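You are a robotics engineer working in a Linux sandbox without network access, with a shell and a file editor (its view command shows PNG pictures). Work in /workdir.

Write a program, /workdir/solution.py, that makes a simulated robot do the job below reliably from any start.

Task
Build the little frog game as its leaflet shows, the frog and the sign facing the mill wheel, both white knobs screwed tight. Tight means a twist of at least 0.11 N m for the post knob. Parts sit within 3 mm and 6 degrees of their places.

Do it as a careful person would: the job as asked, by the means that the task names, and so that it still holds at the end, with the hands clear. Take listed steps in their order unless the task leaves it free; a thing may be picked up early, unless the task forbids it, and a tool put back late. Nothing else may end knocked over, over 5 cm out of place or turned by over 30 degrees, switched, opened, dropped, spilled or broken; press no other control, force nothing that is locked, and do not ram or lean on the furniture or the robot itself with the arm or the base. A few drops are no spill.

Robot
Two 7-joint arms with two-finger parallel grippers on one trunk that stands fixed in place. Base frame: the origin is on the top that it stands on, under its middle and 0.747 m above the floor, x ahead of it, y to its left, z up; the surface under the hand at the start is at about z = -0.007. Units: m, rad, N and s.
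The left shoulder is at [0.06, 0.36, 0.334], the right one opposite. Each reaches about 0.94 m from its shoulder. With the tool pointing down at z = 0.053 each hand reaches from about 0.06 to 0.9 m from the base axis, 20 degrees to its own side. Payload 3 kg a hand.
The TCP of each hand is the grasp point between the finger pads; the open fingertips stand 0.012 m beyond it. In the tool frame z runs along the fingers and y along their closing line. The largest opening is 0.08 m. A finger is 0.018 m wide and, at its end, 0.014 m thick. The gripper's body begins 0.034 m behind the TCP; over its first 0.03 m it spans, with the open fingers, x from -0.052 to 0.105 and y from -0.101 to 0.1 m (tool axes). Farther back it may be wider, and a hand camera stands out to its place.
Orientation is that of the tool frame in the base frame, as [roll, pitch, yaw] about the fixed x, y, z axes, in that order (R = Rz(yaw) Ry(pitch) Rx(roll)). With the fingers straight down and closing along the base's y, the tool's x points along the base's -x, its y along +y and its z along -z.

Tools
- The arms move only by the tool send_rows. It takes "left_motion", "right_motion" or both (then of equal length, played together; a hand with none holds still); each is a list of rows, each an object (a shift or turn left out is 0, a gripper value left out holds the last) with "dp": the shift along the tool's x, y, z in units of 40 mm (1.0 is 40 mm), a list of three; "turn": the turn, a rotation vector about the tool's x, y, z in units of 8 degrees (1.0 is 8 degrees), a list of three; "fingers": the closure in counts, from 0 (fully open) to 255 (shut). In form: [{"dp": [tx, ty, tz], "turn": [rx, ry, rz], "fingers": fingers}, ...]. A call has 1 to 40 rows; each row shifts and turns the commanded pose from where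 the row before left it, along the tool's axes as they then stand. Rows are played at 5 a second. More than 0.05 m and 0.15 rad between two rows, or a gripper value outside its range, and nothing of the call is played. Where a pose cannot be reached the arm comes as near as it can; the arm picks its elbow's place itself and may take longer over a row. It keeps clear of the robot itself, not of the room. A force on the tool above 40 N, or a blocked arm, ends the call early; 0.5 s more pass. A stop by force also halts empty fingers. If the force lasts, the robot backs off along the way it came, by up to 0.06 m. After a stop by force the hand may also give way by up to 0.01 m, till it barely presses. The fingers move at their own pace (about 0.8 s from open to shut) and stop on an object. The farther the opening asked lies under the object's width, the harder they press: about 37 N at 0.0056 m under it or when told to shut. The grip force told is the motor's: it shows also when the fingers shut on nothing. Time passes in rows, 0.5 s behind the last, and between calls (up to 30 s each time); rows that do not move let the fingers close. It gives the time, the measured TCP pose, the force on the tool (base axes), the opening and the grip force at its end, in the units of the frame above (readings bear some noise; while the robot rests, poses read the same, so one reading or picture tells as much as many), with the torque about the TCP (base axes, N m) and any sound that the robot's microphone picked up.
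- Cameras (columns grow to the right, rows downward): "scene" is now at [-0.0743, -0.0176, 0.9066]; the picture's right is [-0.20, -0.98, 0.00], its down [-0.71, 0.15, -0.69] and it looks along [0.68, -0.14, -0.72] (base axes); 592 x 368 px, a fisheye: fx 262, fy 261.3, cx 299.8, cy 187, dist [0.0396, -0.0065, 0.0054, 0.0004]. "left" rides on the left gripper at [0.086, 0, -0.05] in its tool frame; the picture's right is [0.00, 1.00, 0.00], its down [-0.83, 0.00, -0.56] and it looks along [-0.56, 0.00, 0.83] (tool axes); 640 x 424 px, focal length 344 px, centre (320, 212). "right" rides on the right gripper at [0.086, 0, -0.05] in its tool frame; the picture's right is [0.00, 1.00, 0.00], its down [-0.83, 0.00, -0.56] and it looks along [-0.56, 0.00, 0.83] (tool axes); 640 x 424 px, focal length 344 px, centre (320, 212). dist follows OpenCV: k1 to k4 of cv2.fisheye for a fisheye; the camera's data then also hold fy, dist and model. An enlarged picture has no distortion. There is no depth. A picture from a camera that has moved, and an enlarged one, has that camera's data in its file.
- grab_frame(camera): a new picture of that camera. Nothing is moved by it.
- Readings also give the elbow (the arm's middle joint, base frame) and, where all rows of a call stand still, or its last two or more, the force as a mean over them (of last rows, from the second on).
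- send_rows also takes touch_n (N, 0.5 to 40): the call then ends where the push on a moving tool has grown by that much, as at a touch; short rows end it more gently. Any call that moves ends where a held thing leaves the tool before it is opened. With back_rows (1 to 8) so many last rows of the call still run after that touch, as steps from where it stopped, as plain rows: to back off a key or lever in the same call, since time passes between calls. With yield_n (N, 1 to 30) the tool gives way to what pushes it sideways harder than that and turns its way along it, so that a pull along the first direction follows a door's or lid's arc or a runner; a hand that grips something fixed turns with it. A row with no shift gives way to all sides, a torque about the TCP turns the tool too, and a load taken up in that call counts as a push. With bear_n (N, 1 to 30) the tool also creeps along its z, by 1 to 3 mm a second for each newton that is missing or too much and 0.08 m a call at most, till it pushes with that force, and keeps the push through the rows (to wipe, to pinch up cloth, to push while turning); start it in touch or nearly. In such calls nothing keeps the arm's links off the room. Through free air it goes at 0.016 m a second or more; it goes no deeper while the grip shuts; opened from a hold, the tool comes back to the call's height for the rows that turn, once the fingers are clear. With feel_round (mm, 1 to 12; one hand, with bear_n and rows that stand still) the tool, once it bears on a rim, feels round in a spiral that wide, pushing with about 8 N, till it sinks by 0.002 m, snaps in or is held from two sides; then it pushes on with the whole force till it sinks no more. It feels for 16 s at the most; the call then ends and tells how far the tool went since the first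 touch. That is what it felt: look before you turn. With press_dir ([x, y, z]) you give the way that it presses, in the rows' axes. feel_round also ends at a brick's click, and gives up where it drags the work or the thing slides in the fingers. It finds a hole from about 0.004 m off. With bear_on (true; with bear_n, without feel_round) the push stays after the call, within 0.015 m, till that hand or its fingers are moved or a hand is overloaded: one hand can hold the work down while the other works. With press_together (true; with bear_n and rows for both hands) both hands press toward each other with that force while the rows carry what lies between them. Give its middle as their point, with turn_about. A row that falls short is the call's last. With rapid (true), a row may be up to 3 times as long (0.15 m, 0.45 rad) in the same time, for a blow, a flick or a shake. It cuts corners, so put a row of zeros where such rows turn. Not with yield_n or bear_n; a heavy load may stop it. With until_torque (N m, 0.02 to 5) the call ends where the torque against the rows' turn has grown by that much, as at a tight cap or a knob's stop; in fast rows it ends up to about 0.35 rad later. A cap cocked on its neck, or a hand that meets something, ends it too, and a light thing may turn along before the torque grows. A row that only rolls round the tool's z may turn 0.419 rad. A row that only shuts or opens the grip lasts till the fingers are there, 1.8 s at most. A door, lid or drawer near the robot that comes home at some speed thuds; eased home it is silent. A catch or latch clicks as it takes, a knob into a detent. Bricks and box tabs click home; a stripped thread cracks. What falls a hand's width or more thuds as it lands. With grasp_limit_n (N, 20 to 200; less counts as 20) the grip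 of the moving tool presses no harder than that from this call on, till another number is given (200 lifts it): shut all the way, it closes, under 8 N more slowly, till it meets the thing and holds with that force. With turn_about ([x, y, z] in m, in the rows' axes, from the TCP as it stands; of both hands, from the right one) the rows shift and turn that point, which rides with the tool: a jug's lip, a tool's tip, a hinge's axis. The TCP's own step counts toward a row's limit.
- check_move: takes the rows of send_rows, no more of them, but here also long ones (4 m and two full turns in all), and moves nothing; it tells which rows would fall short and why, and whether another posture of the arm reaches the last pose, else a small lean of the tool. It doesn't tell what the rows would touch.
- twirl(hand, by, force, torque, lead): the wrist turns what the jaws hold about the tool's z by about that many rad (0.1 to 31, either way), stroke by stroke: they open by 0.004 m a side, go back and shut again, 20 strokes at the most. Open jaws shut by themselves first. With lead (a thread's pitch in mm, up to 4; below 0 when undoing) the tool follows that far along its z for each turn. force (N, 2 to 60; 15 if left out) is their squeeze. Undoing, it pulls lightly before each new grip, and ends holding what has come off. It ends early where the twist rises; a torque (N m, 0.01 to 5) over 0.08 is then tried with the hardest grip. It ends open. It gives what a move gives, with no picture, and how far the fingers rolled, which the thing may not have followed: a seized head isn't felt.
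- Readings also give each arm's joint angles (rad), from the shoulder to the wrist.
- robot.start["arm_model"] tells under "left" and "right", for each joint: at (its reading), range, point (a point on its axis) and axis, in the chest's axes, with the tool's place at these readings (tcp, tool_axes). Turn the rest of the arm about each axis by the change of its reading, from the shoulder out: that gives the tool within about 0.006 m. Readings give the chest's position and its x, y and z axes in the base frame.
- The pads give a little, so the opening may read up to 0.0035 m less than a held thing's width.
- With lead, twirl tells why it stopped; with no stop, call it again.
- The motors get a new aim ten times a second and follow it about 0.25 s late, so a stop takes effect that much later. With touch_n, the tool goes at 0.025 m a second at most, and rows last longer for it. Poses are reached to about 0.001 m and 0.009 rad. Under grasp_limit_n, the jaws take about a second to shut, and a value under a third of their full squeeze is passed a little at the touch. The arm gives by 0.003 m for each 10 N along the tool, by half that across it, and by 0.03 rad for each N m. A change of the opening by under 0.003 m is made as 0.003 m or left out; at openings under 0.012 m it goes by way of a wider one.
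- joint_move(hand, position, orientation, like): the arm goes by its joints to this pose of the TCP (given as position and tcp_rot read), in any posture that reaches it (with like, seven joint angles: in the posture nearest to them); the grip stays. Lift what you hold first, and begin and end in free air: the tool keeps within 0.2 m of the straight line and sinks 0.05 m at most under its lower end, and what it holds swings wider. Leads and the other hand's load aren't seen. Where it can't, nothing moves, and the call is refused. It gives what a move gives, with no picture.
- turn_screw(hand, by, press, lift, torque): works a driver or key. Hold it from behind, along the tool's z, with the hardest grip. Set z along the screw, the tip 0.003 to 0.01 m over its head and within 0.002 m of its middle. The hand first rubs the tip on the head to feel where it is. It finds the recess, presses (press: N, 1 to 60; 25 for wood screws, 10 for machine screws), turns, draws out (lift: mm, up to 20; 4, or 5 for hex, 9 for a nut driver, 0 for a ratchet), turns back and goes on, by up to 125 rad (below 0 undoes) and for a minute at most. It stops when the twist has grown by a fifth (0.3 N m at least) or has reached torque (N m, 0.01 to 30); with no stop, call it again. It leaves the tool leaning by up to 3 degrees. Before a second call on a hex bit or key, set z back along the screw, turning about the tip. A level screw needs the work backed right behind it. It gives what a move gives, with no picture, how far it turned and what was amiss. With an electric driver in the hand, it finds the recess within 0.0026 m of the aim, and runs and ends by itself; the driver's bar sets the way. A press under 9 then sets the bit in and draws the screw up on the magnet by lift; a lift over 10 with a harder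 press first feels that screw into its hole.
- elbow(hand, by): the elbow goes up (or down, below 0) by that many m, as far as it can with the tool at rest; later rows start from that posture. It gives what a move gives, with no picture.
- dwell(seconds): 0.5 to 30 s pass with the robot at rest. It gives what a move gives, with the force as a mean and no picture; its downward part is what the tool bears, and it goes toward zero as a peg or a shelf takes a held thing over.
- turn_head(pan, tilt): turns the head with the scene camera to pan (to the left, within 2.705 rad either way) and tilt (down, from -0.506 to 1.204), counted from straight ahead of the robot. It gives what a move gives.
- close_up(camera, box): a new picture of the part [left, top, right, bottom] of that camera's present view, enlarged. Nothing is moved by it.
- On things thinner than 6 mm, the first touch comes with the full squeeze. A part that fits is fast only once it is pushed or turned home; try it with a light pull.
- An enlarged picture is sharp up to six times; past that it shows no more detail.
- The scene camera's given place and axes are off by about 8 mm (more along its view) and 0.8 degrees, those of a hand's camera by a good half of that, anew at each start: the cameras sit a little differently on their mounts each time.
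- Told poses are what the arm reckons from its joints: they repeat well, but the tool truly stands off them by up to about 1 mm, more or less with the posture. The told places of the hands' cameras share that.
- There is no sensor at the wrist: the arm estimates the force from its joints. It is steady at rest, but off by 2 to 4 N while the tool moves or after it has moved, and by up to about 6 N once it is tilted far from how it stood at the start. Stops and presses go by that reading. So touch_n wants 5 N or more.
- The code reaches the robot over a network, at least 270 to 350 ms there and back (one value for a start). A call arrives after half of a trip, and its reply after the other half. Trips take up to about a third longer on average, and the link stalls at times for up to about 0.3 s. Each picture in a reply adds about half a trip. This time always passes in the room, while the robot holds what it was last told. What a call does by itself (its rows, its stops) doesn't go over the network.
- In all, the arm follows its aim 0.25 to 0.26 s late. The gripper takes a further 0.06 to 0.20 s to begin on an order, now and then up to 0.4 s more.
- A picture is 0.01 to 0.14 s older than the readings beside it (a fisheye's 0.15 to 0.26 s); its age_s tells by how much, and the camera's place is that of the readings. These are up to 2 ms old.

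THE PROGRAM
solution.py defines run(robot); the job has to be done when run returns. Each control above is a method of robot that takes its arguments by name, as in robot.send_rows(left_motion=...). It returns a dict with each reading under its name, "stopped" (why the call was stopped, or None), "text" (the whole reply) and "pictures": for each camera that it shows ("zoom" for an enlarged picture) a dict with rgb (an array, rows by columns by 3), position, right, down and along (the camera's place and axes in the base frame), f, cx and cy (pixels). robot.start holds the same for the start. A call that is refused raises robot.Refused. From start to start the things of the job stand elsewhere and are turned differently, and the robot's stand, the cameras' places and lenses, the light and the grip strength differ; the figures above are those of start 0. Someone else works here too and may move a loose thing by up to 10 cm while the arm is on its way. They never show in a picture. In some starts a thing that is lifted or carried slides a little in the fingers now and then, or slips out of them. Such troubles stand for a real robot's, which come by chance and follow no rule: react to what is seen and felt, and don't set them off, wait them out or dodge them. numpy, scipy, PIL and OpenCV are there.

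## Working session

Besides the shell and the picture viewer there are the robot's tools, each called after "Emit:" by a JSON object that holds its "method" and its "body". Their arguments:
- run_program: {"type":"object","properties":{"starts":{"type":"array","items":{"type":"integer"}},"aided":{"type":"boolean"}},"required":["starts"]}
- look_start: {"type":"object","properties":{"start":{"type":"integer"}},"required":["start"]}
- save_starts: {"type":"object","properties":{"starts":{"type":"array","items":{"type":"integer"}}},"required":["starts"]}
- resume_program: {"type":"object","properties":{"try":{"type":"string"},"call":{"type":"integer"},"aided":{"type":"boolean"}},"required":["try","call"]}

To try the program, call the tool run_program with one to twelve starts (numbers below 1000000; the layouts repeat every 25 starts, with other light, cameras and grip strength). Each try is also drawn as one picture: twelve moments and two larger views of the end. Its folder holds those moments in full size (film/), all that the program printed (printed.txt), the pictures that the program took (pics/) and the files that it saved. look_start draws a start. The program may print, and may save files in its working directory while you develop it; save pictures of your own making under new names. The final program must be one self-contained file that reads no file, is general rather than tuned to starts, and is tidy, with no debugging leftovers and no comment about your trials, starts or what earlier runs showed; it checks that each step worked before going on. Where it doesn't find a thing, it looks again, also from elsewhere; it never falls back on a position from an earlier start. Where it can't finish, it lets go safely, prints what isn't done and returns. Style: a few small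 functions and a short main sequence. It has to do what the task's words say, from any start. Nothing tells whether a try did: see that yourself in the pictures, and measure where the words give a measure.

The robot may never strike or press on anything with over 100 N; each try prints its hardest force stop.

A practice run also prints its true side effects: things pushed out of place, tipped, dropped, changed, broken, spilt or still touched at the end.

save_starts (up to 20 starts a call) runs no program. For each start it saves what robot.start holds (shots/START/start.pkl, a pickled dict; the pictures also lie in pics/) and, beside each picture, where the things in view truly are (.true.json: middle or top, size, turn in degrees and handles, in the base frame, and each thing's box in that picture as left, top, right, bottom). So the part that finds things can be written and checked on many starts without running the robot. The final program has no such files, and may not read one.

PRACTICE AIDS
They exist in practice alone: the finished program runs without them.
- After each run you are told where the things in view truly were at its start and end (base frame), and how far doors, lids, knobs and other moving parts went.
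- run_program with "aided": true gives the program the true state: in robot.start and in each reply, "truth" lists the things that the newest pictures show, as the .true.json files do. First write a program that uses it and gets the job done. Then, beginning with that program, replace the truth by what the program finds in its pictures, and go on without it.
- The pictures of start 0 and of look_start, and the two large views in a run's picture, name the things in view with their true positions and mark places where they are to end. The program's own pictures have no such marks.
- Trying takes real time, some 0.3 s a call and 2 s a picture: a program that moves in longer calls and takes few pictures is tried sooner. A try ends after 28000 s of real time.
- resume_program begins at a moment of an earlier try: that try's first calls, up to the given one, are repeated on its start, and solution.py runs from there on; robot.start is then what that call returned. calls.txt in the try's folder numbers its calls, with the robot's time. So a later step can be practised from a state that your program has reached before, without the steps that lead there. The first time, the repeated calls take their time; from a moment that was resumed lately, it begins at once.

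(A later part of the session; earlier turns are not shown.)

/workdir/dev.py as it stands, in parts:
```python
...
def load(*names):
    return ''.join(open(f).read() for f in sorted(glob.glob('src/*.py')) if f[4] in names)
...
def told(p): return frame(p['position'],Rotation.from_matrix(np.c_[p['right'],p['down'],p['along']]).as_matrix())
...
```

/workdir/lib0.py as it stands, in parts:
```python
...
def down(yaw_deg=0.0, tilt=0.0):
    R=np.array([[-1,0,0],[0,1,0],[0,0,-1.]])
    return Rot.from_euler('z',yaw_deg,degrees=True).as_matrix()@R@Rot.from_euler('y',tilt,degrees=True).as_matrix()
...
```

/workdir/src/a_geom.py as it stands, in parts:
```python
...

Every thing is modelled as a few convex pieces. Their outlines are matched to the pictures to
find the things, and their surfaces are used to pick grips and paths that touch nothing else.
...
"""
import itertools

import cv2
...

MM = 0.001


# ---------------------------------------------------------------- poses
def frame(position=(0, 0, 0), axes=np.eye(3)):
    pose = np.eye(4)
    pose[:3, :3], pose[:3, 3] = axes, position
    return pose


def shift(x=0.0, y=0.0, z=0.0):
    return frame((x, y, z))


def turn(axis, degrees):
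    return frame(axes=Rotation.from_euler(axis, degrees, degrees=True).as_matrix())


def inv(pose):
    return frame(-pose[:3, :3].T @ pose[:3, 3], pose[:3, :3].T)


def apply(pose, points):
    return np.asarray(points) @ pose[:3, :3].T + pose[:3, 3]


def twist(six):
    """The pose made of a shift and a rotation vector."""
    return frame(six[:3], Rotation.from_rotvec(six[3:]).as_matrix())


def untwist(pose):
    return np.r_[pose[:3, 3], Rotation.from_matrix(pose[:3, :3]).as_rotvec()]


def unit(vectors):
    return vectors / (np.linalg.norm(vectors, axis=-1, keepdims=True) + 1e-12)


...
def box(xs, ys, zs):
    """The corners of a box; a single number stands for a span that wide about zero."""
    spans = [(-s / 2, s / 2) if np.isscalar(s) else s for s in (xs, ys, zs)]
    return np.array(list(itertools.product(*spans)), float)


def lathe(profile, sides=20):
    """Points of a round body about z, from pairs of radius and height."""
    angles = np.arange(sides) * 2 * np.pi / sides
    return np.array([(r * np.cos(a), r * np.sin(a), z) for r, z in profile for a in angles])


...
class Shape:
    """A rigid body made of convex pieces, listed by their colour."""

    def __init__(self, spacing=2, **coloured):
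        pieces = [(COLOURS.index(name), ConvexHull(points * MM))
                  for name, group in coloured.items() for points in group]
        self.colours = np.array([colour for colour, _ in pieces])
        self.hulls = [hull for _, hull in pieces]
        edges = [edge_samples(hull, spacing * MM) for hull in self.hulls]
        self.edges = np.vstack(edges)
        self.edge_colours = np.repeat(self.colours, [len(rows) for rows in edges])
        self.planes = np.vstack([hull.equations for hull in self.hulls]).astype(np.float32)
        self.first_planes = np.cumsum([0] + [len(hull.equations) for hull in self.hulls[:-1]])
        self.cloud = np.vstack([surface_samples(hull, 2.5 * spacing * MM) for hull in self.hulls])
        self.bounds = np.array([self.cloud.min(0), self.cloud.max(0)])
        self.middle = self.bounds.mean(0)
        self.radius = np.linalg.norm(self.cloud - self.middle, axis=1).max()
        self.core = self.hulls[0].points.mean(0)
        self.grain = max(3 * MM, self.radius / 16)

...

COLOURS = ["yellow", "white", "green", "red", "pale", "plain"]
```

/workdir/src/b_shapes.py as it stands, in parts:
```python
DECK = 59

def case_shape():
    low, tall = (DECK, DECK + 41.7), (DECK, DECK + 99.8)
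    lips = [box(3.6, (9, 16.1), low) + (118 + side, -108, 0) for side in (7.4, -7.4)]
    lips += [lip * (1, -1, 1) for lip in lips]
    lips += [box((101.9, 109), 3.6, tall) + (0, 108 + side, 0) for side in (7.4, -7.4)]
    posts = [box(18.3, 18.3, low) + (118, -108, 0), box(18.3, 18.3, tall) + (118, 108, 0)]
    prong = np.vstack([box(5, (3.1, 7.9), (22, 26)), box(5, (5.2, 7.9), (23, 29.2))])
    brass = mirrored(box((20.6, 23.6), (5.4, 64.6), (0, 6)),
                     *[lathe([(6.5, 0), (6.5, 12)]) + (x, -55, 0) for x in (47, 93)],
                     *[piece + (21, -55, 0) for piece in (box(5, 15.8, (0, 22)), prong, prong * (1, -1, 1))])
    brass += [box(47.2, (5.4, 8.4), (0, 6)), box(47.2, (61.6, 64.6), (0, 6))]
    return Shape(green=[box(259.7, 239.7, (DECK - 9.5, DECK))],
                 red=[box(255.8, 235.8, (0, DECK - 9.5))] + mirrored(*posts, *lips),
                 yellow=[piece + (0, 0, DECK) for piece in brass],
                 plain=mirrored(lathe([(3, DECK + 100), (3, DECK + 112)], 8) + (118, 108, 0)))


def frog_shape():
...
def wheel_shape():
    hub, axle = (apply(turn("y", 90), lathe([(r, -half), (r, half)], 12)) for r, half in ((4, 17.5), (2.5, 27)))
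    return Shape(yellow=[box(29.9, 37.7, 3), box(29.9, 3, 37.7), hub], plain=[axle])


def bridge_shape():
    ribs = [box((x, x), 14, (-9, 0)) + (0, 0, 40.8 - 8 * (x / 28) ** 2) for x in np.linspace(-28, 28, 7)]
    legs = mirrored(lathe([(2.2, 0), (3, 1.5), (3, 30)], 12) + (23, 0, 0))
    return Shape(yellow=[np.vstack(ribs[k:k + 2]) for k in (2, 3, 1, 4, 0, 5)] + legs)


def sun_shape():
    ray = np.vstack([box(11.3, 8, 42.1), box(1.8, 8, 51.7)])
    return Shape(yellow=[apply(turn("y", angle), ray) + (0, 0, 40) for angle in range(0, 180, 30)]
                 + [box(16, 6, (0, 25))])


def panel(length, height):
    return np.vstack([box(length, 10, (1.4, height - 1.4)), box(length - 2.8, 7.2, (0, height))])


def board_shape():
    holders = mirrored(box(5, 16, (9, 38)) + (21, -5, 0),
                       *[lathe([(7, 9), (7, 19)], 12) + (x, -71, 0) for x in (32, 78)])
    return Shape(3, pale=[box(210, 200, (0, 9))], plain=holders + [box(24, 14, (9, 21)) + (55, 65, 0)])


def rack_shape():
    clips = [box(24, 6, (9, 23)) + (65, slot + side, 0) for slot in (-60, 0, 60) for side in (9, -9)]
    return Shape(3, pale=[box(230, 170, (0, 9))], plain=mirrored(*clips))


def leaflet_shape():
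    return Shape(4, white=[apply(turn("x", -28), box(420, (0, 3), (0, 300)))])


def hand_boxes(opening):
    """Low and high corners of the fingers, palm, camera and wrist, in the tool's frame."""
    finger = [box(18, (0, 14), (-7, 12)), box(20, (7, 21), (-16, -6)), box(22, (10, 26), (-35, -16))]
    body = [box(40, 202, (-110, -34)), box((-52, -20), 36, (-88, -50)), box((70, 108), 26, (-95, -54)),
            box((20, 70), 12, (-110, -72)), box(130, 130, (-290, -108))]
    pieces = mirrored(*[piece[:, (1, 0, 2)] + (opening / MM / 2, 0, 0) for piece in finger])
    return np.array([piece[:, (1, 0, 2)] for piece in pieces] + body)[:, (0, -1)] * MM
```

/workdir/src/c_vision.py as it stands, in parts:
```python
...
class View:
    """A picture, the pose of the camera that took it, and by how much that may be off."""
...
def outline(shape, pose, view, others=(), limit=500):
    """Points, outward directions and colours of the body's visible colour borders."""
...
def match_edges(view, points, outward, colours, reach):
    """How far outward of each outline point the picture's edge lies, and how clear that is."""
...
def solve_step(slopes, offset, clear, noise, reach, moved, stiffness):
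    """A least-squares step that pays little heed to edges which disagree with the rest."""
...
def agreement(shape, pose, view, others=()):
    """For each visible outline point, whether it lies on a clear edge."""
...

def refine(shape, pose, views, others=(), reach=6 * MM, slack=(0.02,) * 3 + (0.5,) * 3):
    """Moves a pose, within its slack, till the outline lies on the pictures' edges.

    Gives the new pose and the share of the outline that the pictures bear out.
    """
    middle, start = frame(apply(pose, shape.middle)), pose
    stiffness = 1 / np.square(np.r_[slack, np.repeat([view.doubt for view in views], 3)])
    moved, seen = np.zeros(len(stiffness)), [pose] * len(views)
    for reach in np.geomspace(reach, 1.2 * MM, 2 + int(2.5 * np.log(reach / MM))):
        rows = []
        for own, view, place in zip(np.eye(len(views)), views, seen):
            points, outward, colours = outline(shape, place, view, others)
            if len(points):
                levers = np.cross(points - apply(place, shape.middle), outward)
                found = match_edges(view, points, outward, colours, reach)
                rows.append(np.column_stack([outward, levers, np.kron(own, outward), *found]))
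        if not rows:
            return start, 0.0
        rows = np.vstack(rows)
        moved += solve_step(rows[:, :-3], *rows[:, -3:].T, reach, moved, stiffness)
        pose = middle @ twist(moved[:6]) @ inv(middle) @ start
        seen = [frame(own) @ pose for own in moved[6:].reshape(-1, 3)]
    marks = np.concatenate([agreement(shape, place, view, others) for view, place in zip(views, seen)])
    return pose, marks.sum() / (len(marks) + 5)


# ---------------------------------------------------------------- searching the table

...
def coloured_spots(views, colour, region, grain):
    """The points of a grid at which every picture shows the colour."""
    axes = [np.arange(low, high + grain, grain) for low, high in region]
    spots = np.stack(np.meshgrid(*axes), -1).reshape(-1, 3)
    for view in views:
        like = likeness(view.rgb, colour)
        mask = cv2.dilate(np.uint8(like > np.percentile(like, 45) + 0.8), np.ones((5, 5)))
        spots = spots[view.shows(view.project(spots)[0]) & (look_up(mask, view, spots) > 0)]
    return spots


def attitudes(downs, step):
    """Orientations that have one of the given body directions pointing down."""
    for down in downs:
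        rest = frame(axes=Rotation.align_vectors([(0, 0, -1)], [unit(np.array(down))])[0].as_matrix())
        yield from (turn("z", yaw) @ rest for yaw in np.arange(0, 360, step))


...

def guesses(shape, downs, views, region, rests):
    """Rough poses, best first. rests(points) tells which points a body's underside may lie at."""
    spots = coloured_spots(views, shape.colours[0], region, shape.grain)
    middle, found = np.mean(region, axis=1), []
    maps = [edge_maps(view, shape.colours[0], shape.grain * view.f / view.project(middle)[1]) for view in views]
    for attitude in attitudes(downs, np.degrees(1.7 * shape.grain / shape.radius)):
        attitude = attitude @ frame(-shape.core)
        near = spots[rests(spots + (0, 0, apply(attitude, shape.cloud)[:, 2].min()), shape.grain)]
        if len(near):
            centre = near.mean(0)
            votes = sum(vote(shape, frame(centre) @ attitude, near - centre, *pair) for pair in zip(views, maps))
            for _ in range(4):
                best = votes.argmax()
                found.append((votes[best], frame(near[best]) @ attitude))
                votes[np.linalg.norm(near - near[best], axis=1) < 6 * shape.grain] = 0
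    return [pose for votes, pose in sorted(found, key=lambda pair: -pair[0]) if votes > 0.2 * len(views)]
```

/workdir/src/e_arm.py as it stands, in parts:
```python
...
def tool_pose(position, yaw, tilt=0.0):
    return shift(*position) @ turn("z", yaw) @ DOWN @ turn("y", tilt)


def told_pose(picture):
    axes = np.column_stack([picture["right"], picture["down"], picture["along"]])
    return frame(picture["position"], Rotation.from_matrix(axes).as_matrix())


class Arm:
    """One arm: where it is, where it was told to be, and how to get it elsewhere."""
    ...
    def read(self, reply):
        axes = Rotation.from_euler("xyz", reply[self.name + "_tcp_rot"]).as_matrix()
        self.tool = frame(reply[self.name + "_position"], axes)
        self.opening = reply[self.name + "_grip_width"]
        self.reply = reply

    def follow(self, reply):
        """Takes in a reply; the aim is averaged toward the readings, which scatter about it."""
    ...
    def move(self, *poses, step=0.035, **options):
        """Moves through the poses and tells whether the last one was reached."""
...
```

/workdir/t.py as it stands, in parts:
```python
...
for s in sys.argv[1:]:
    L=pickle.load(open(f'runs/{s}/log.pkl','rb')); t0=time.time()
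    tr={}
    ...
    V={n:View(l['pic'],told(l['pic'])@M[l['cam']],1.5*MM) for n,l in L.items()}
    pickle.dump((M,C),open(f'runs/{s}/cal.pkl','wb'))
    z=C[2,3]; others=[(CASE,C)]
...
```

```bash
cd /workdir; sed -i 's/^DECK = 59/DECK = 60/; s/(3, DECK + 112)/(3, DECK + 111.5)/' src/b_shapes.py; cat > t2.py <<'EOF'
from dev import *
exec(load('b'))
import sys
CASE=case_shape(); deck=shift(z=DECK*MM)
for s in sys.argv[1:]:
    L=pickle.load(open(f'runs/{s}/log.pkl','rb')); M,C=pickle.load(open(f'runs/{s}/cal.pkl','rb'))
    for h in('left','right'):
      for fs in (0.99,1,1.01):
        pairs=[];scs=[];med=[]
        for i in range(4):
            p=L[f'{h}C{i}']['pic'];v=View(p,told(p)@M[h],1e-6); v.f*=fs
            T,sc=refine(CASE,C,[v],reach=.006);T,sc=refine(CASE,T,[v],reach=.002); pairs.append((told(p),inv(v.pose)@T));scs.append(sc)
            o,c,n=match_edges(v,*outline(CASE,T,v),MM); med.append(np.median(abs(o[c>.5]))*1000)
        def res(x):
            C=frame(x[6:9])@turn('z',np.degrees(x[9]))
            return np.concatenate([untwist(inv(C@deck)@t@twist(x[:6])@s@deck)/np.repeat((.4*MM,.001),3) for t,s in pairs]+[x[:6]/np.repeat((6*MM,.01),3)])
        r=least_squares(res,np.r_[np.zeros(6),C[:3,3],np.arctan2(C[1,0],C[0,0])],x_scale=1e-3)
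        print(s,h,fs,L[h+'P']['pic']['f'],r.x[:9]*1000,round(r.cost,1),np.round(np.mean(med),3))
        if fs==1: print((r.fun[:-6].reshape(4,6)*np.repeat((.4,1),3)).round(1).tolist())
EOF
OMP_NUM_THREADS=1 python3 t2.py 006_start{2,5,8}
```

```text
006_start2 left 0.99 344.3 [ -0.11  -0.48   4.64   5.34   1.58   2.63 317.22  40.86  -0.5 ] 24.4 0.153
006_start2 left 1 344.3 [ -0.21  -0.61   1.68   5.09   1.82   2.62 317.23  40.85  -0.92] 14.5 0.137
[[-0.0, 0.1, 0.1, 0.3, -2.5, -0.4], [-0.1, 0.2, -0.1, 2.1, -0.4, -0.4], [0.1, 0.1, 0.2, 3.1, 0.5, 0.0], [-0.0, -0.4, -0.2, 0.8, -2.0, 0.8]]
006_start2 left 1.01 344.3 [ -0.23  -0.89  -1.29   4.43   1.7    4.52 317.21  40.86  -1.36] 18.0 0.154
006_start2 right 0.99 344.3 [ -7.58  -3.81  11.52  -5.17   2.73  -0.9  316.94  41.36  -0.66] 8.4 0.188
006_start2 right 1 344.3 [ -7.34  -3.72   8.6   -4.8    2.05  -0.4  316.95  41.34  -1.05] 6.6 0.181
[[0.1, 0.1, 0.0, -1.5, 0.8, -0.7], [0.1, -0.3, -0.2, 1.0, 1.5, 0.5], [-0.1, 0.1, 0.2, 0.6, -0.4, -0.0], [-0.1, 0.1, -0.0, 0.4, 0.4, 0.2]]
006_start2 right 1.01 344.3 [ -7.35  -4.03   5.84  -5.33   2.05  -0.97 316.97  41.31  -1.58] 11.2 0.201
006_start5 left 0.99 344.3 [  0.85  -4.53   0.79   5.15  -0.8    6.11 312.98 100.75  -7.41] 3.4 0.143
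006_start5 left 1 344.3 [  0.99  -4.61  -2.33   4.94  -1.13   5.84 312.99 100.74  -7.74] 2.6 0.142
[[0.2, -0.1, -0.0, -0.3, -0.5, -0.1], [-0.2, 0.3, -0.4, 0.8, -0.4, 0.1], [0.0, -0.3, 0.2, 0.1, 0.1, 0.1], [-0.0, 0.1, 0.2, -0.2, 0.1, -0.0]]
006_start5 left 1.01 344.3 [  0.97  -4.71  -5.5    4.62  -1.     5.05 313.01 100.7   -8.06] 3.9 0.183
006_start5 right 0.99 344.3 [ -0.32   1.01  10.56  -5.63   0.97  -0.37 313.21 101.61  -7.39] 17.1 0.173
006_start5 right 1 344.3 [ -0.11   1.19   7.61  -4.99   0.42   0.03 313.17 101.63  -7.83] 18.1 0.171
[[0.1, -0.1, -0.1, -1.8, -1.2, 0.0], [-0.3, 0.1, -0.0, -2.6, 0.4, -0.1], [0.1, 0.0, 0.3, -0.9, 4.0, -0.0], [0.2, -0.0, -0.2, -2.0, -0.0, 0.1]]
006_start5 right 1.01 344.3 [  0.21   1.39   4.6   -4.4   -0.45   0.96 313.15 101.62  -8.16] 25.8 0.195
006_start8 left 0.99 344.3 [  4.03  -2.35  -4.5    3.94  -2.37   0.29 355.41  76.81  -7.68] 2.6 0.174
006_start8 left 1 344.3 [  3.92  -2.36  -7.61   4.02  -2.15   1.17 355.41  76.82  -8.11] 2.2 0.166
[[-0.0, -0.0, -0.1, -0.6, -0.0, -0.2], [0.1, -0.1, -0.1, 0.0, -0.6, -0.3], [-0.1, 0.0, 0.2, 0.1, -0.2, 0.3], [0.0, 0.2, 0.0, 0.1, -0.0, 0.2]]
006_start8 left 1.01 344.3 [  3.53  -2.31 -10.86   4.15  -1.24   1.63 355.43  76.83  -8.42] 6.5 0.188
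006_start8 right 0.99 344.3 [  0.43   3.51  13.78   1.27  -2.01   4.23 355.39  77.21  -8.09] 15.8 0.127
006_start8 right 1 344.3 [  0.8    3.49  10.87   1.4   -3.06   4.94 355.42  77.2   -8.52] 7.7 0.128
[[0.1, -0.1, 0.0, 0.4, 0.9, 0.5], [-0.1, -0.1, -0.1, 0.6, 1.7, 0.1], [0.1, 0.1, 0.1, 2.5, -0.0, -0.1], [-0.1, 0.0, -0.0, 0.1, 0.2, -0.5]]
006_start8 right 1.01 344.3 [  0.95   3.36   7.85   1.1   -3.37   4.4  355.43  77.2   -8.85] 7.4 0.156
```

```bash
cd /workdir; python3 - <<'EOF'
s=open('src/c_vision.py').read()
a=s.index('def refine('); b=s.index('# ---------------------------------------------------------------- searching')
s=s[:a]+'''FREE = (0.02, 0.02, 0.02, 0.5, 0.5, 0.5)
LEVEL = (0.02, 0.02, 0.02, 1e-4, 1e-4, 0.5)
ON_TABLE = (0.03, 0.03, 1e-4, 1e-4, 1e-4, 0.3)


def refine(shape, start, views, others=(), reach=6 * MM, slack=FREE):
    """Moves a pose, within its slack about the body's own axes, till the outline lies on edges.

    Gives the new pose and the share of the visible outline that the pictures bear out.
    """
    middle, axes = start @ frame(shape.middle), start[:3, :3]
    slack = np.minimum(slack, shape.freedom)
    stiffness = 1 / np.square(np.r_[slack, np.repeat([view.doubt for view in views], 3)])
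    moved, seen = np.zeros(len(stiffness)), [start] * len(views)
    for reach in np.geomspace(reach, 1.2 * MM, 2 + int(2.5 * np.log(reach / MM))):
        rows = []
        for own, view, place in zip(np.eye(len(views)), views, seen):
            points, outward, colours = outline(shape, place, view, others)
            if len(points):
                levers = np.cross(points - apply(place, shape.middle), outward)
                found = match_edges(view, points, outward, colours, reach)
                rows.append(np.column_stack([outward @ axes, levers @ axes, np.kron(own, outward), *found]))
        if not rows:
            return start, 0.0
        rows = np.vstack(rows)
        moved += solve_step(rows[:, :-3], *rows[:, -3:].T, reach, moved, stiffness)
        pose = middle @ twist(moved[:6]) @ frame(-shape.middle)
        seen = [frame(own) @ pose for own in moved[6:].reshape(-1, 3)]
    marks = np.concatenate([agreement(shape, place, view, others) for view, place in zip(views, seen)])
    return pose, marks.sum() / (len(marks) + 5)


def shown_share(shape, pose, views, others):
    """The share of a body's outline that the other bodies leave in sight."""
    seen, whole = (sum(len(outline(shape, pose, view, hiding)[0]) for view in views) for hiding in (others, ()))
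    return seen / max(whole, 1)


'''+s[b:]
s=s.replace('''def guesses(shape, downs, views, region, rests):
    """Rough poses, best first. rests(points) tells which points a body's underside may lie at."""
    spots = coloured_spots(views, shape.colours[0], region, shape.grain)
    middle, found = np.mean(region, axis=1), []
''','''def guesses(shape, downs, views, spots, floors):
    """Rough poses, best first, with the body's core at a spot and its underside near that spot's floor."""
    if not len(spots):
        return []
    middle, found = spots.mean(0), []
''').replace('''        near = spots[rests(spots + (0, 0, apply(attitude, shape.cloud)[:, 2].min()), shape.grain)]
''','''        gap = spots[:, 2] + apply(attitude, shape.cloud)[:, 2].min() - floors
        near = spots[abs(gap - 5 * MM) < 6 * MM + shape.grain / 2]
''').replace("unit(np.array(down))","unit(np.array(down, float))")
open('src/c_vision.py','w').write(s)
s=open('src/a_geom.py').read()
s=s.replace("def __init__(self, spacing=2, **coloured):","def __init__(self, spacing=2, turned=False, **coloured):")
s=s.replace("        self.grain =","        self.freedom = (1, 1, 1, 1, 1, 1e-4 if turned else 1)\n        self.grain =")
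s=s.replace('listed by their colour."""','listed by their colour; a turned one is round about z."""')
s=s.replace("import itertools\n","import functools\nimport itertools\nfrom collections import namedtuple\nfrom dataclasses import dataclass\n")
s=s.replace('''\n\nCOLOURS = ["yellow", "white", "green", "red", "pale", "plain"]\n''','\n\n').replace("MM = 0.001\n",'MM = 0.001\nCOLOURS = ["yellow", "white", "green", "red", "pale", "plain"]\n')
open('src/a_geom.py','w').write(s)
EOF
cat >> src/b_shapes.py <<'EOF'


@functools.cache
def hand_shape(opening_mm):
    return Shape(4, plain=[box(*corners.T / MM) for corners in hand_boxes(opening_mm * MM)])


# ---------------------------------------------------------------- kinds of things and their grips

Grip = namedtuple("Grip", "pose width cost final")
X, Y, Z = np.eye(3)


def grips(points, closing, approach, width, pitches, cost=0.0, depths=(3,), final=True):
    """Tool poses in a part's frame; the pinched point lies a depth beyond the TCP."""
    axes = np.column_stack([np.cross(closing, approach), closing, approach])
    return [Grip(frame(np.multiply(point, MM), axes) @ turn("y", pitch) @ turn("z", flip) @ shift(z=-depth * MM),
                 width * MM, cost + 0.03 * depth, final)
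            for point, pitch, flip, depth in itertools.product(points, pitches, (0, 180), depths)]


def all_round(some, twins):
    return [grip._replace(pose=twin @ grip.pose) for twin in twins for grip in some]


@dataclass
class Kind:
    """usual and fallen: body directions that may point down. entry: how deep the part goes into its seat."""
    name: str
    shape: Shape
    grips: tuple = ()
    twins: tuple = (np.eye(4),)
    entry: float = 0.0
    usual: tuple = (-Z,)
    fallen: tuple = ()


BOTH_WAYS = (np.eye(4), turn("z", 180))
PADDLES = [turn("x", angle) for angle in range(0, 360, 90)]
SPINS = [turn("z", angle) for angle in range(0, 360, 15)]
LEANS = range(-45, 46, 15)
AROUND = range(-180, 180, 15)

CASE = Kind("case", case_shape())
BOARD = Kind("figure board", board_shape())
RACK = Kind("panel rack", rack_shape())
LEAFLET = Kind("leaflet", leaflet_shape())
FROG = Kind(
    "frog", frog_shape(), entry=6 * MM,
    grips=grips([(0, 5, 22)], X, -Z, 39, AROUND) + grips([(0, 0, 4)], Y, Z, 52, AROUND, 0.5, final=False)
    + grips([(10, 0, 4), (-10, 0, 4)], Y, Z, 52, AROUND, 0.7, final=False),
    fallen=[(0.4, 0, -1), (-0.4, 0, -1), (0, 0.4, -1), (0, -0.4, -1), X, -X, Y, -Y, (0, 0.35, 1)])
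WHEEL = Kind(
    "mill wheel", wheel_shape(), entry=7.5 * MM, twins=[a @ b for a in BOTH_WAYS for b in PADDLES],
    grips=all_round(grips([(0, 0, 15)], Y, -Z, 3, (-20, 0, 20)), PADDLES)
    + grips([(0, 0, 0)], X, -Z, 54, AROUND, 0.8),
    usual=[(0, 0.27, -1)], fallen=[-Z, (0, 1, -1), (0.84, 0, -0.54), (0.74, 0.47, -0.47)])
BRIDGE = Kind(
    "bridge", bridge_shape(), entry=12 * MM, twins=BOTH_WAYS,
    grips=grips([(0, 0, 35)], Y, -Z, 14, range(-90, 91, 15)) + grips([(0, 0, 35)], Y, Z, 14, (0,), 0.5, final=False)
    + all_round(grips([(17, 0, 33)], Y, -Z, 14, range(-90, 91, 15), 0.5), BOTH_WAYS)
    + grips([(0, 0, 28.5)], X, -Z, 56, AROUND, 0.4, (3, 7), final=False)
    + grips([(0, 0, 36.3)], Z, Y, 9, AROUND, 0.6, (3, 7), final=False)
    + all_round(grips([(23, 0, 12)], X, Y, 6, AROUND, 1.2, (3, 7), final=False), BOTH_WAYS),
    usual=[-Z, Y], fallen=[(0.25, 0, -1), (0.3, 1, 0), (-0.3, 1, 0), (0, 1, 0.4), (0, 1, -0.4), Z])
SIDE = Kind(
    "side panel", Shape(yellow=[panel(193.7, 40)]), entry=42 * MM,
    twins=[a @ b for a in BOTH_WAYS for b in (np.eye(4), shift(z=40 * MM) @ turn("x", 180))],
    grips=[grip for x in range(-60, 61, 15) for grip in grips([(x, 0, 32)], Y, -Z, 10, LEANS, abs(x) / 60)
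           + grips([(x, 0, 20)], Z, Y, 40, (0, 180), abs(x) / 60, (8,), final=False)],
    fallen=[Y])
SIGN = Kind(
    "sign", Shape(yellow=[panel(212.8, 98), box(22, 12, (98, 110))]), entry=100 * MM,
    grips=[grip for x in (-40, -23, 23, 40) for grip in grips([(x, 0, 90)], Y, -Z, 10, LEANS, abs(x) / 40)]
    + grips([(0, 0, 108)], X, Y, 22, (0, 180), 0, (8,), final=False),
    fallen=[Y, -Y])
SUN = Kind(
    "sun", sun_shape(), entry=12 * MM, twins=BOTH_WAYS,
    grips=grips([(0, 0, 40)], Y, -Z, 8, range(-90, 91, 15), -0.3, (13, 22))
    + all_round(grips([(0, 0, 40)], X, Y, 50, (0, 180), 0, (9,), final=False),
                [shift(z=40 * MM) @ turn("y", angle) @ shift(z=-40 * MM) for angle in (-45, -15, 15, 45)]),
    fallen=[Y, (0, 1, 0.3), (0, 1, -0.3)])
KNOB = Kind(
    "knob", Shape(turned=True, white=[lathe([(16, 0), (16, 21.7), (13.3, 26), (7, 30.4), (1, 32)], 24)]),
    entry=11.5 * MM, twins=SPINS[::2],
    grips=all_round(grips([(0, 0, 14)], Y, -Z, 32, (0,))
                    + grips([(0, 0, 14)], Y, -Z, 32, [a for a in range(-160, 181, 20) if a], final=False),
                    SPINS[:12]),
    usual=[(0, 0.2, -1)], fallen=[(0, 0.5, -1), Y, (0, 0.5, 1)])


@dataclass(eq=False)
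class Thing:
    kind: Kind
    pose: np.ndarray = None
    fitted: bool = False

    @property
    def middle(self):
        return apply(self.pose, self.kind.shape.middle)
EOF
cat >> src/e_arm.py <<'EOF'

    def fingers(self, opening):
        closure = round(255 * (1 - min(opening / 0.08, 1)))
        self.follow(self.robot.send_rows(**{self.name + "_motion": [{"fingers": closure}]}))

    def holds(self, grip):
        return max(grip.width - 4.5 * MM, 0.8 * MM) < self.opening < grip.width + 3 * MM


class Bench:
    """The robot, its cameras' corrections and all that is known of the things on the table."""

    def __init__(self, robot):
        self.robot = robot
        self.arms = {name: Arm(robot, name) for name in ("left", "right")}
        self.lenses = dict(robot.start["pictures"])
        self.eyes = {name: inv(arm.tool) @ told_pose(self.lenses[name]) for name, arm in self.arms.items()}
        self.mounts = {name: np.eye(4) for name in self.lenses}
        self.case = Thing(CASE)
        self.parts = [Thing(kind) for kind in (SIGN, SIDE, SIDE, KNOB, KNOB, FROG, SUN, WHEEL, BRIDGE, BRIDGE)]
        self.props = []

    @property
    def table(self):
        return self.case.pose[2, 3]

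    def other(self, arm):
        return self.arms["right" if arm.name == "left" else "left"]

    def things(self, *without):
        return [thing for thing in (self.case, *self.parts, *self.props)
                if thing.pose is not None and thing not in without]

    def bodies(self, *without):
        """The shapes and poses of all that can hide something."""
        hands = [(hand_shape(round(arm.opening / MM)), arm.tool) for arm in self.arms.values()]
        return [(thing.kind.shape, thing.pose) for thing in self.things(*without)] + hands

    def cloud(self, *without):
        return np.vstack([apply(thing.pose, thing.kind.shape.cloud) for thing in self.things(*without)])

    def look(self, camera, point, radius, doubt=0.3 * MM):
        """A new picture, enlarged to what lies within the radius of the point."""
        lens = self.lenses[camera]
        eye = self.arms[camera].tool @ self.eyes[camera] if camera in self.arms else told_pose(lens)
        local = apply(inv(eye @ self.mounts[camera]), point)
        off_axis = local[:2] / local[2]
        if "dist" in lens:
            off_axis = unit(off_axis) * np.arctan(np.linalg.norm(off_axis))
        size = np.array(lens["rgb"].shape[1::-1])
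        half = lens["f"] * radius / local[2] * (np.ones(2) if "dist" in lens else size / size[1])
        half = np.clip(half, size / 12, size / 2)
        centre = np.clip(off_axis * lens["f"] + (lens["cx"], lens["cy"]), half, size - half)
        corners = np.r_[centre - half, centre + half].round().astype(int).tolist()
        picture = self.robot.close_up(camera=camera, box=corners)["pictures"]["zoom"]
        return View(picture, told_pose(picture) @ self.mounts[camera], doubt)
EOF
cat > src/f_survey.py <<'EOF'


# ---------------------------------------------------------------- finding the case, adjusting the cameras

class Trouble(Exception):
    """A step did not go as planned."""


def find_case(bench):
    view = bench.look("scene", (0.35, 0.05, 0.05), 0.42)
    known = bench.case.pose is not None
    table = bench.table if known else 0.0
    height = table + CASE.shape.core[2]
    spots = coloured_spots([view], CASE.shape.colours[0], [(0.1, 0.7), (-0.4, 0.5), (height, height)], 10 * MM)
    slack = ON_TABLE if known else (0.03, 0.03, 0.01, 0.02, 0.02, 0.3)
    fits = [refine(CASE.shape, guess, [view], reach=20 * MM, slack=slack)
            for guess in guesses(CASE.shape, CASE.usual, [view], spots, table)[:12]]
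    pose, score = max(fits, key=lambda fit: fit[1], default=(None, 0))
    if score < 0.35:
        raise Trouble("the case is not to be seen")
    bench.case.pose = pose


def calibrate(bench, arm):
    """Looks at the case from four sides and works out how the hand's camera sits on its mount."""
    deck, sights = shift(z=DECK * MM), []
    centre = (bench.case.pose @ deck)[:3, 3]
    for yaw, tilt in ((10, 8), (90, 0), (170, 12), (90, 36)):
        tool = tool_pose((0, 0, 0), -arm.side * yaw, tilt)
        arm.move(frame(centre - apply(tool @ bench.eyes[arm.name], (0, -0.025, 0.36))) @ tool)
        view = bench.look(arm.name, centre, 0.17, doubt=1e-6)
        rough, _ = refine(CASE.shape, bench.case.pose, [view], (), 25 * MM, (0.03, 0.03, 0.02, 0.01, 0.01, 0.05))
        seen, score = refine(CASE.shape, rough, [view], reach=4 * MM)
        if score > 0.6:
            sights.append((view.pose, inv(view.pose) @ seen @ deck))
    arm.move(arm.park)
    if len(sights) < 3:
        raise Trouble(f"the {arm.name} camera does not show the case well")

    def case_pose(x):
        return frame(x[6:9]) @ turn("z", np.degrees(x[9]))

    def misses(x):
        gaps = [untwist(inv(case_pose(x) @ deck) @ eye @ twist(x[:6]) @ seen) for eye, seen in sights]
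        return np.r_[np.ravel(gaps / np.repeat((0.3 * MM, 0.002), 3)), x[:6] / 0.01]

    rough = bench.case.pose
    start = np.r_[np.zeros(6), rough[:3, 3], np.arctan2(rough[1, 0], rough[0, 0])]
    best = least_squares(misses, start, x_scale=MM, loss="soft_l1").x
    bench.mounts[arm.name] = bench.mounts[arm.name] @ twist(best[:6])
    bench.case.pose = case_pose(best)


def get_ready(bench):
    """Parks the arms where they see the table, and ties all three cameras to the case."""
    bench.robot.turn_head(pan=0.05, tilt=1.1)
    for arm in bench.arms.values():
        arm.move(at_height(arm.aim, 0.4), arm.park)
    bench.lenses["scene"] = bench.robot.grab_frame(camera="scene")["pictures"]["scene"]
    find_case(bench)
    rough = bench.case.pose
    for arm in bench.arms.values():
        calibrate(bench, arm)
    view = bench.look("scene", bench.case.middle, 0.2, doubt=1e-6)
    seen, score = refine(CASE.shape, rough, [view], reach=8 * MM)
    if score < 0.6:
        raise Trouble("the scene camera does not show the case well")
    bench.mounts["scene"] = bench.mounts["scene"] @ inv(view.pose) @ bench.case.pose @ inv(seen) @ view.pose


def track_case(bench):
    """Follows the case if it has been moved."""
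    view = bench.look("scene", bench.case.middle, 0.2, doubt=1e-6)
    pose, score = refine(CASE.shape, bench.case.pose, [view], bench.bodies(bench.case), 4 * MM, ON_TABLE)
    before = bench.case.pose
    if score < 0.6:
        find_case(bench)
    else:
        bench.case.pose = pose
    for part in bench.parts:
        if part.fitted:
            part.pose = bench.case.pose @ inv(before) @ part.pose


# ---------------------------------------------------------------- finding the parts

PATCH = 0.18


def patches(bench):
    """The middles of the patches of table that are searched, those beside the case first."""
    offsets = [(0.04, 0.27), (0.04, -0.27), (0, 0)]
    offsets += [(x, y) for y in (-0.2, 0.2, -0.45, 0.45, 0) for x in (-0.1, 0.16)]
    return [(*(bench.case.pose[:2, 3] + offset), bench.table + 0.03) for offset in offsets]


def from_afar(bench, point):
    """Pictures of a patch from the head and from the nearer parked hand."""
    hand = "left" if point[1] > bench.case.pose[1, 3] else "right"
    return [bench.look("scene", point, PATCH + 0.02, 1.2 * MM), bench.look(hand, point, PATCH - 0.01, 1.2 * MM)]


def from_above(bench, point):
    """Pictures of a patch from a hand that goes over it."""
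    arm, views = bench.arms["left" if point[1] > bench.case.pose[1, 3] else "right"], []
    for tilt in (10, 45):
        tool = tool_pose((0, 0, 0), -arm.side * 70, tilt)
        tool = frame(point - apply(tool @ bench.eyes[arm.name], (0, 0, 0.42))) @ tool
        arm.move(shift(x=max(0, 0.38 - tool[0, 3])) @ tool)
        views.append(bench.look(arm.name, point, PATCH + 0.02, MM))
    arm.move(arm.park)
    return views


def search(bench, part, downs, point, views):
    """The pose of the part that best explains the pictures of a patch, and its score."""
    shape, others = part.kind.shape, bench.bodies(part)
    region = [(point[0] - PATCH, point[0] + PATCH), (point[1] - PATCH, point[1] + PATCH),
              (bench.table + 3 * MM, bench.table + 0.125)]
    spots = coloured_spots(views, shape.colours[0], region, shape.grain)
    on_case = (abs(apply(inv(bench.case.pose), spots)[:, :2]) < CASE.shape.bounds[1, :2]).all(1)
    fits, tried = [(None, 0.0)], []
    for guess in guesses(shape, downs, views, spots, bench.table + on_case * DECK * MM)[:150]:
        core = apply(guess, shape.core)
        if sum(np.linalg.norm(core - old) < 4 * shape.grain for old in tried) < 5 and len(tried) < 20:
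            tried.append(core)
            pose, score = refine(shape, guess, views, others, 2.2 * shape.grain)
            fits.append((pose, score * min(1, 0.3 + shown_share(shape, pose, views, others))))
    return max(fits, key=lambda fit: fit[1])


def survey(bench, wanted=None):
    """Checks where the loose parts are; one of the wanted kind is searched for by all means."""
    track_case(bench)
    points = patches(bench)
    pictures = functools.cache(lambda source, point: source(bench, point))
    for part in bench.parts:
        if part.pose is not None and not part.fitted:
            nearest = min(points, key=lambda p: max(np.abs(part.middle - p).max(), PATCH - 0.05))
            pose, score = refine(part.kind.shape, part.pose, pictures(from_afar, nearest), bench.bodies(part), 4 * MM)
            part.pose = pose if score > 0.6 else None
    for part in bench.parts:
        usual, fallen = part.kind.usual, part.kind.fallen
        rounds = [(from_afar, points[:2], usual, 0.75), (from_afar, points[:2], fallen, 0.72),
                  (from_afar, points[2:3], [*usual, *fallen], 0.65)]
        if part.kind is wanted:
            rounds += [(from_afar, points[3:], [*usual, *fallen], 0.65), (from_above, points[:3], [*usual, *fallen], 0.55)]
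        fits = []
        for source, where, downs, enough in rounds:
            if part.pose is None:
                fits += [search(bench, part, downs, point, pictures(source, point)) for point in where]
                pose, score = max(fits, key=lambda fit: fit[1])
                part.pose = pose if score > enough else None


def find_props(bench):
    """Finds the leaflets, and the board and the rack by the parts that stand in them."""
    bench.props = []
    view = bench.look("scene", (0.5, 0.05, 0.1), 0.62)
    height = bench.table + LEAFLET.shape.core[2]
    spots = coloured_spots([view], LEAFLET.shape.colours[0], [(0.4, 0.85), (-0.6, 0.7), (height, height)], 15 * MM)
    fits = [refine(LEAFLET.shape, guess, [view], bench.bodies(), 30 * MM, ON_TABLE)
            for guess in guesses(LEAFLET.shape, LEAFLET.usual, [view], spots, bench.table)[:16]]
    for pose, score in sorted(fits, key=lambda fit: -fit[1]):
        leaflet = Thing(LEAFLET, pose)
        if score > 0.45 and all(np.linalg.norm(leaflet.middle - prop.middle) > 0.3 for prop in bench.props):
            bench.props.append(leaflet)
    stands = [(BOARD, [(WHEEL, 0, -5), (SUN, 55, 65)]), (RACK, [(SIGN, 0, 60), (SIDE, 0, -60)])]
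    for kind, seats in stands:
        starts = [shift(*part.pose[:2, 3], bench.table) @ turn("z", heading(part.pose)) @ way @ shift(-x * MM, -y * MM)
                  for seated, x, y in seats for part in bench.things() if part.kind is seated for way in BOTH_WAYS]
        if starts:
            start = min(starts, key=lambda a: sorted(np.linalg.norm(a - b) for b in starts)[1])
            views = from_afar(bench, start[:3, 3])
            pose, _ = refine(kind.shape, start, views, bench.bodies(), 4 * MM, ON_TABLE)
            bench.props.append(Thing(kind, pose))
EOF
python3 - <<'EOF'
s=open('/workdir/src/a_geom.py').read()
s=s.replace('''def unit(vectors):''','''def at_height(pose, height):
    """The pose raised to at least that height."""
    return shift(z=max(0.0, height - pose[2, 3])) @ pose


def heading(pose):
    return np.degrees(np.arctan2(pose[1, 0], pose[0, 0]))


def unit(vectors):''')
open('/workdir/src/a_geom.py','w').write(s)
s=open('/workdir/src/c_vision.py').read()
s=s.replace("np.arange(low, high + grain, grain)","np.arange(low, high + grain / 2, grain)")
open('/workdir/src/c_vision.py','w').write(s)
EOF
cat > t3.py <<'EOF'
from dev import *
exec(load('b'))
for lean in (24,26,28,30,32):
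  for Ln in (297,305,310):
    sh=Shape(4, white=[apply(turn("x", -lean), box(420, (0, 2), (0, Ln)))]); out=[]
    for s in (2,3,5,8):
        L=pickle.load(open(f'runs/006_start{s}/log.pkl','rb')); M,C=pickle.load(open(f'runs/006_start{s}/cal.pkl','rb'))
        V=[View(L[n]['pic'],told(L[n]['pic'])@M[L[n]['cam']],1*MM) for n in('scene','leftP')]
        t=[t for t in L['scene']['truth'] if t['name']=='frog game leaflet'][0]
        T=shift(*t['centre'][:2],t['foot_top_z'][0])@turn('z',t['yaw'])@shift(y=-.0965)
        T1,sc=refine(sh,T,V,reach=.02,slack=ON_TABLE); out+=[sc,(inv(T)@T1)[1,3]*1000]
    print(lean,Ln,np.array(out))
EOF
OMP_NUM_THREADS=1 python3 t3.py
```

```text
Traceback (most recent call last):
  File "/workdir/t3.py", line 9, in <module>
    t=[t for t in L['scene']['truth'] if t['name']=='frog game leaflet'][0]
      ~~~~~~~~~~~~~~~~~~~~~~~~~~~~~~~~~~~~~~~~~~~~~~~~~~~~~~~~~~~~~~~~~~^^^
IndexError: list index out of range
```

```bash
cd /workdir && ls -la . src runs && wc -l src/*
```

```text
.:
total 100
drwxr-xr-x  8 agent agent  4096 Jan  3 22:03 .
drwxr-xr-x 22 root  root   4096 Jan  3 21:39 ..
-rw-r--r--  1 agent agent  2333 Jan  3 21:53 dev.py
-rw-r--r--  1 agent agent  3450 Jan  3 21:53 fitcase.py
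-rw-r--r--  1 agent agent  5342 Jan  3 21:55 fitparts.py
-rw-r--r--  1 agent agent  1294 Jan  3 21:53 hand.py
-rw-r--r--  1 agent agent  2258 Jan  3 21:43 lib0.py
-rw-r--r--  1 agent agent   892 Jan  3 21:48 mont.py
-rw-r--r--  1 agent agent   455 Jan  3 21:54 mount0.pkl
drwxr-xr-x  2 agent agent  4096 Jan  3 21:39 pics
drwxr-xr-x 10 agent agent  4096 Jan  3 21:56 runs
drwxr-xr-x 14 agent agent  4096 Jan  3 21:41 shots
-rw-r--r--  1 agent agent 20349 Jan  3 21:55 solution.py
drwxr-xr-x  2 agent agent  4096 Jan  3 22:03 src
drwxr-xr-x  3 agent agent  4096 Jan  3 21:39 start0
-rw-r--r--  1 agent agent  3982 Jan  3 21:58 t.py
-rw-r--r--  1 agent agent  1143 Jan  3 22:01 t2.py
-rw-r--r--  1 agent agent   702 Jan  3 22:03 t3.py
drwxr-xr-x  2 agent agent  4096 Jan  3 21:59 v

runs:
total 40
drwxr-xr-x 10 agent agent 4096 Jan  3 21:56 .
drwxr-xr-x  8 agent agent 4096 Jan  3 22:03 ..
drwxr-xr-x  4 agent agent 4096 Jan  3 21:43 002_start0
drwxr-xr-x  4 agent agent 4096 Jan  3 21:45 003_start0
drwxr-xr-x  4 agent agent 4096 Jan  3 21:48 004_start0
drwxr-xr-x  4 agent agent 4096 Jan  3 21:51 005_start0
drwxr-xr-x  4 agent agent 4096 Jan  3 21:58 006_start2
drwxr-xr-x  4 agent agent 4096 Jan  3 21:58 006_start3
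drwxr-xr-x  4 agent agent 4096 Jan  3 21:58 006_start5
drwxr-xr-x  4 agent agent 4096 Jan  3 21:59 006_start8

src:
total 56
drwxr-xr-x 2 agent agent  4096 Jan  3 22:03 .
drwxr-xr-x 8 agent agent  4096 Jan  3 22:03 ..
-rw-r--r-- 1 agent agent  6114 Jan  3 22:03 a_geom.py
-rw-r--r-- 1 agent agent  8191 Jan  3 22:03 b_shapes.py
-rw-r--r-- 1 agent agent 10856 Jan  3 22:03 c_vision.py
-rw-r--r-- 1 agent agent  6361 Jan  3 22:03 e_arm.py
-rw-r--r-- 1 agent agent  8727 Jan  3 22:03 f_survey.py
  152 src/a_geom.py
  172 src/b_shapes.py
  217 src/c_vision.py
  135 src/e_arm.py
  176 src/f_survey.py
  852 total
```

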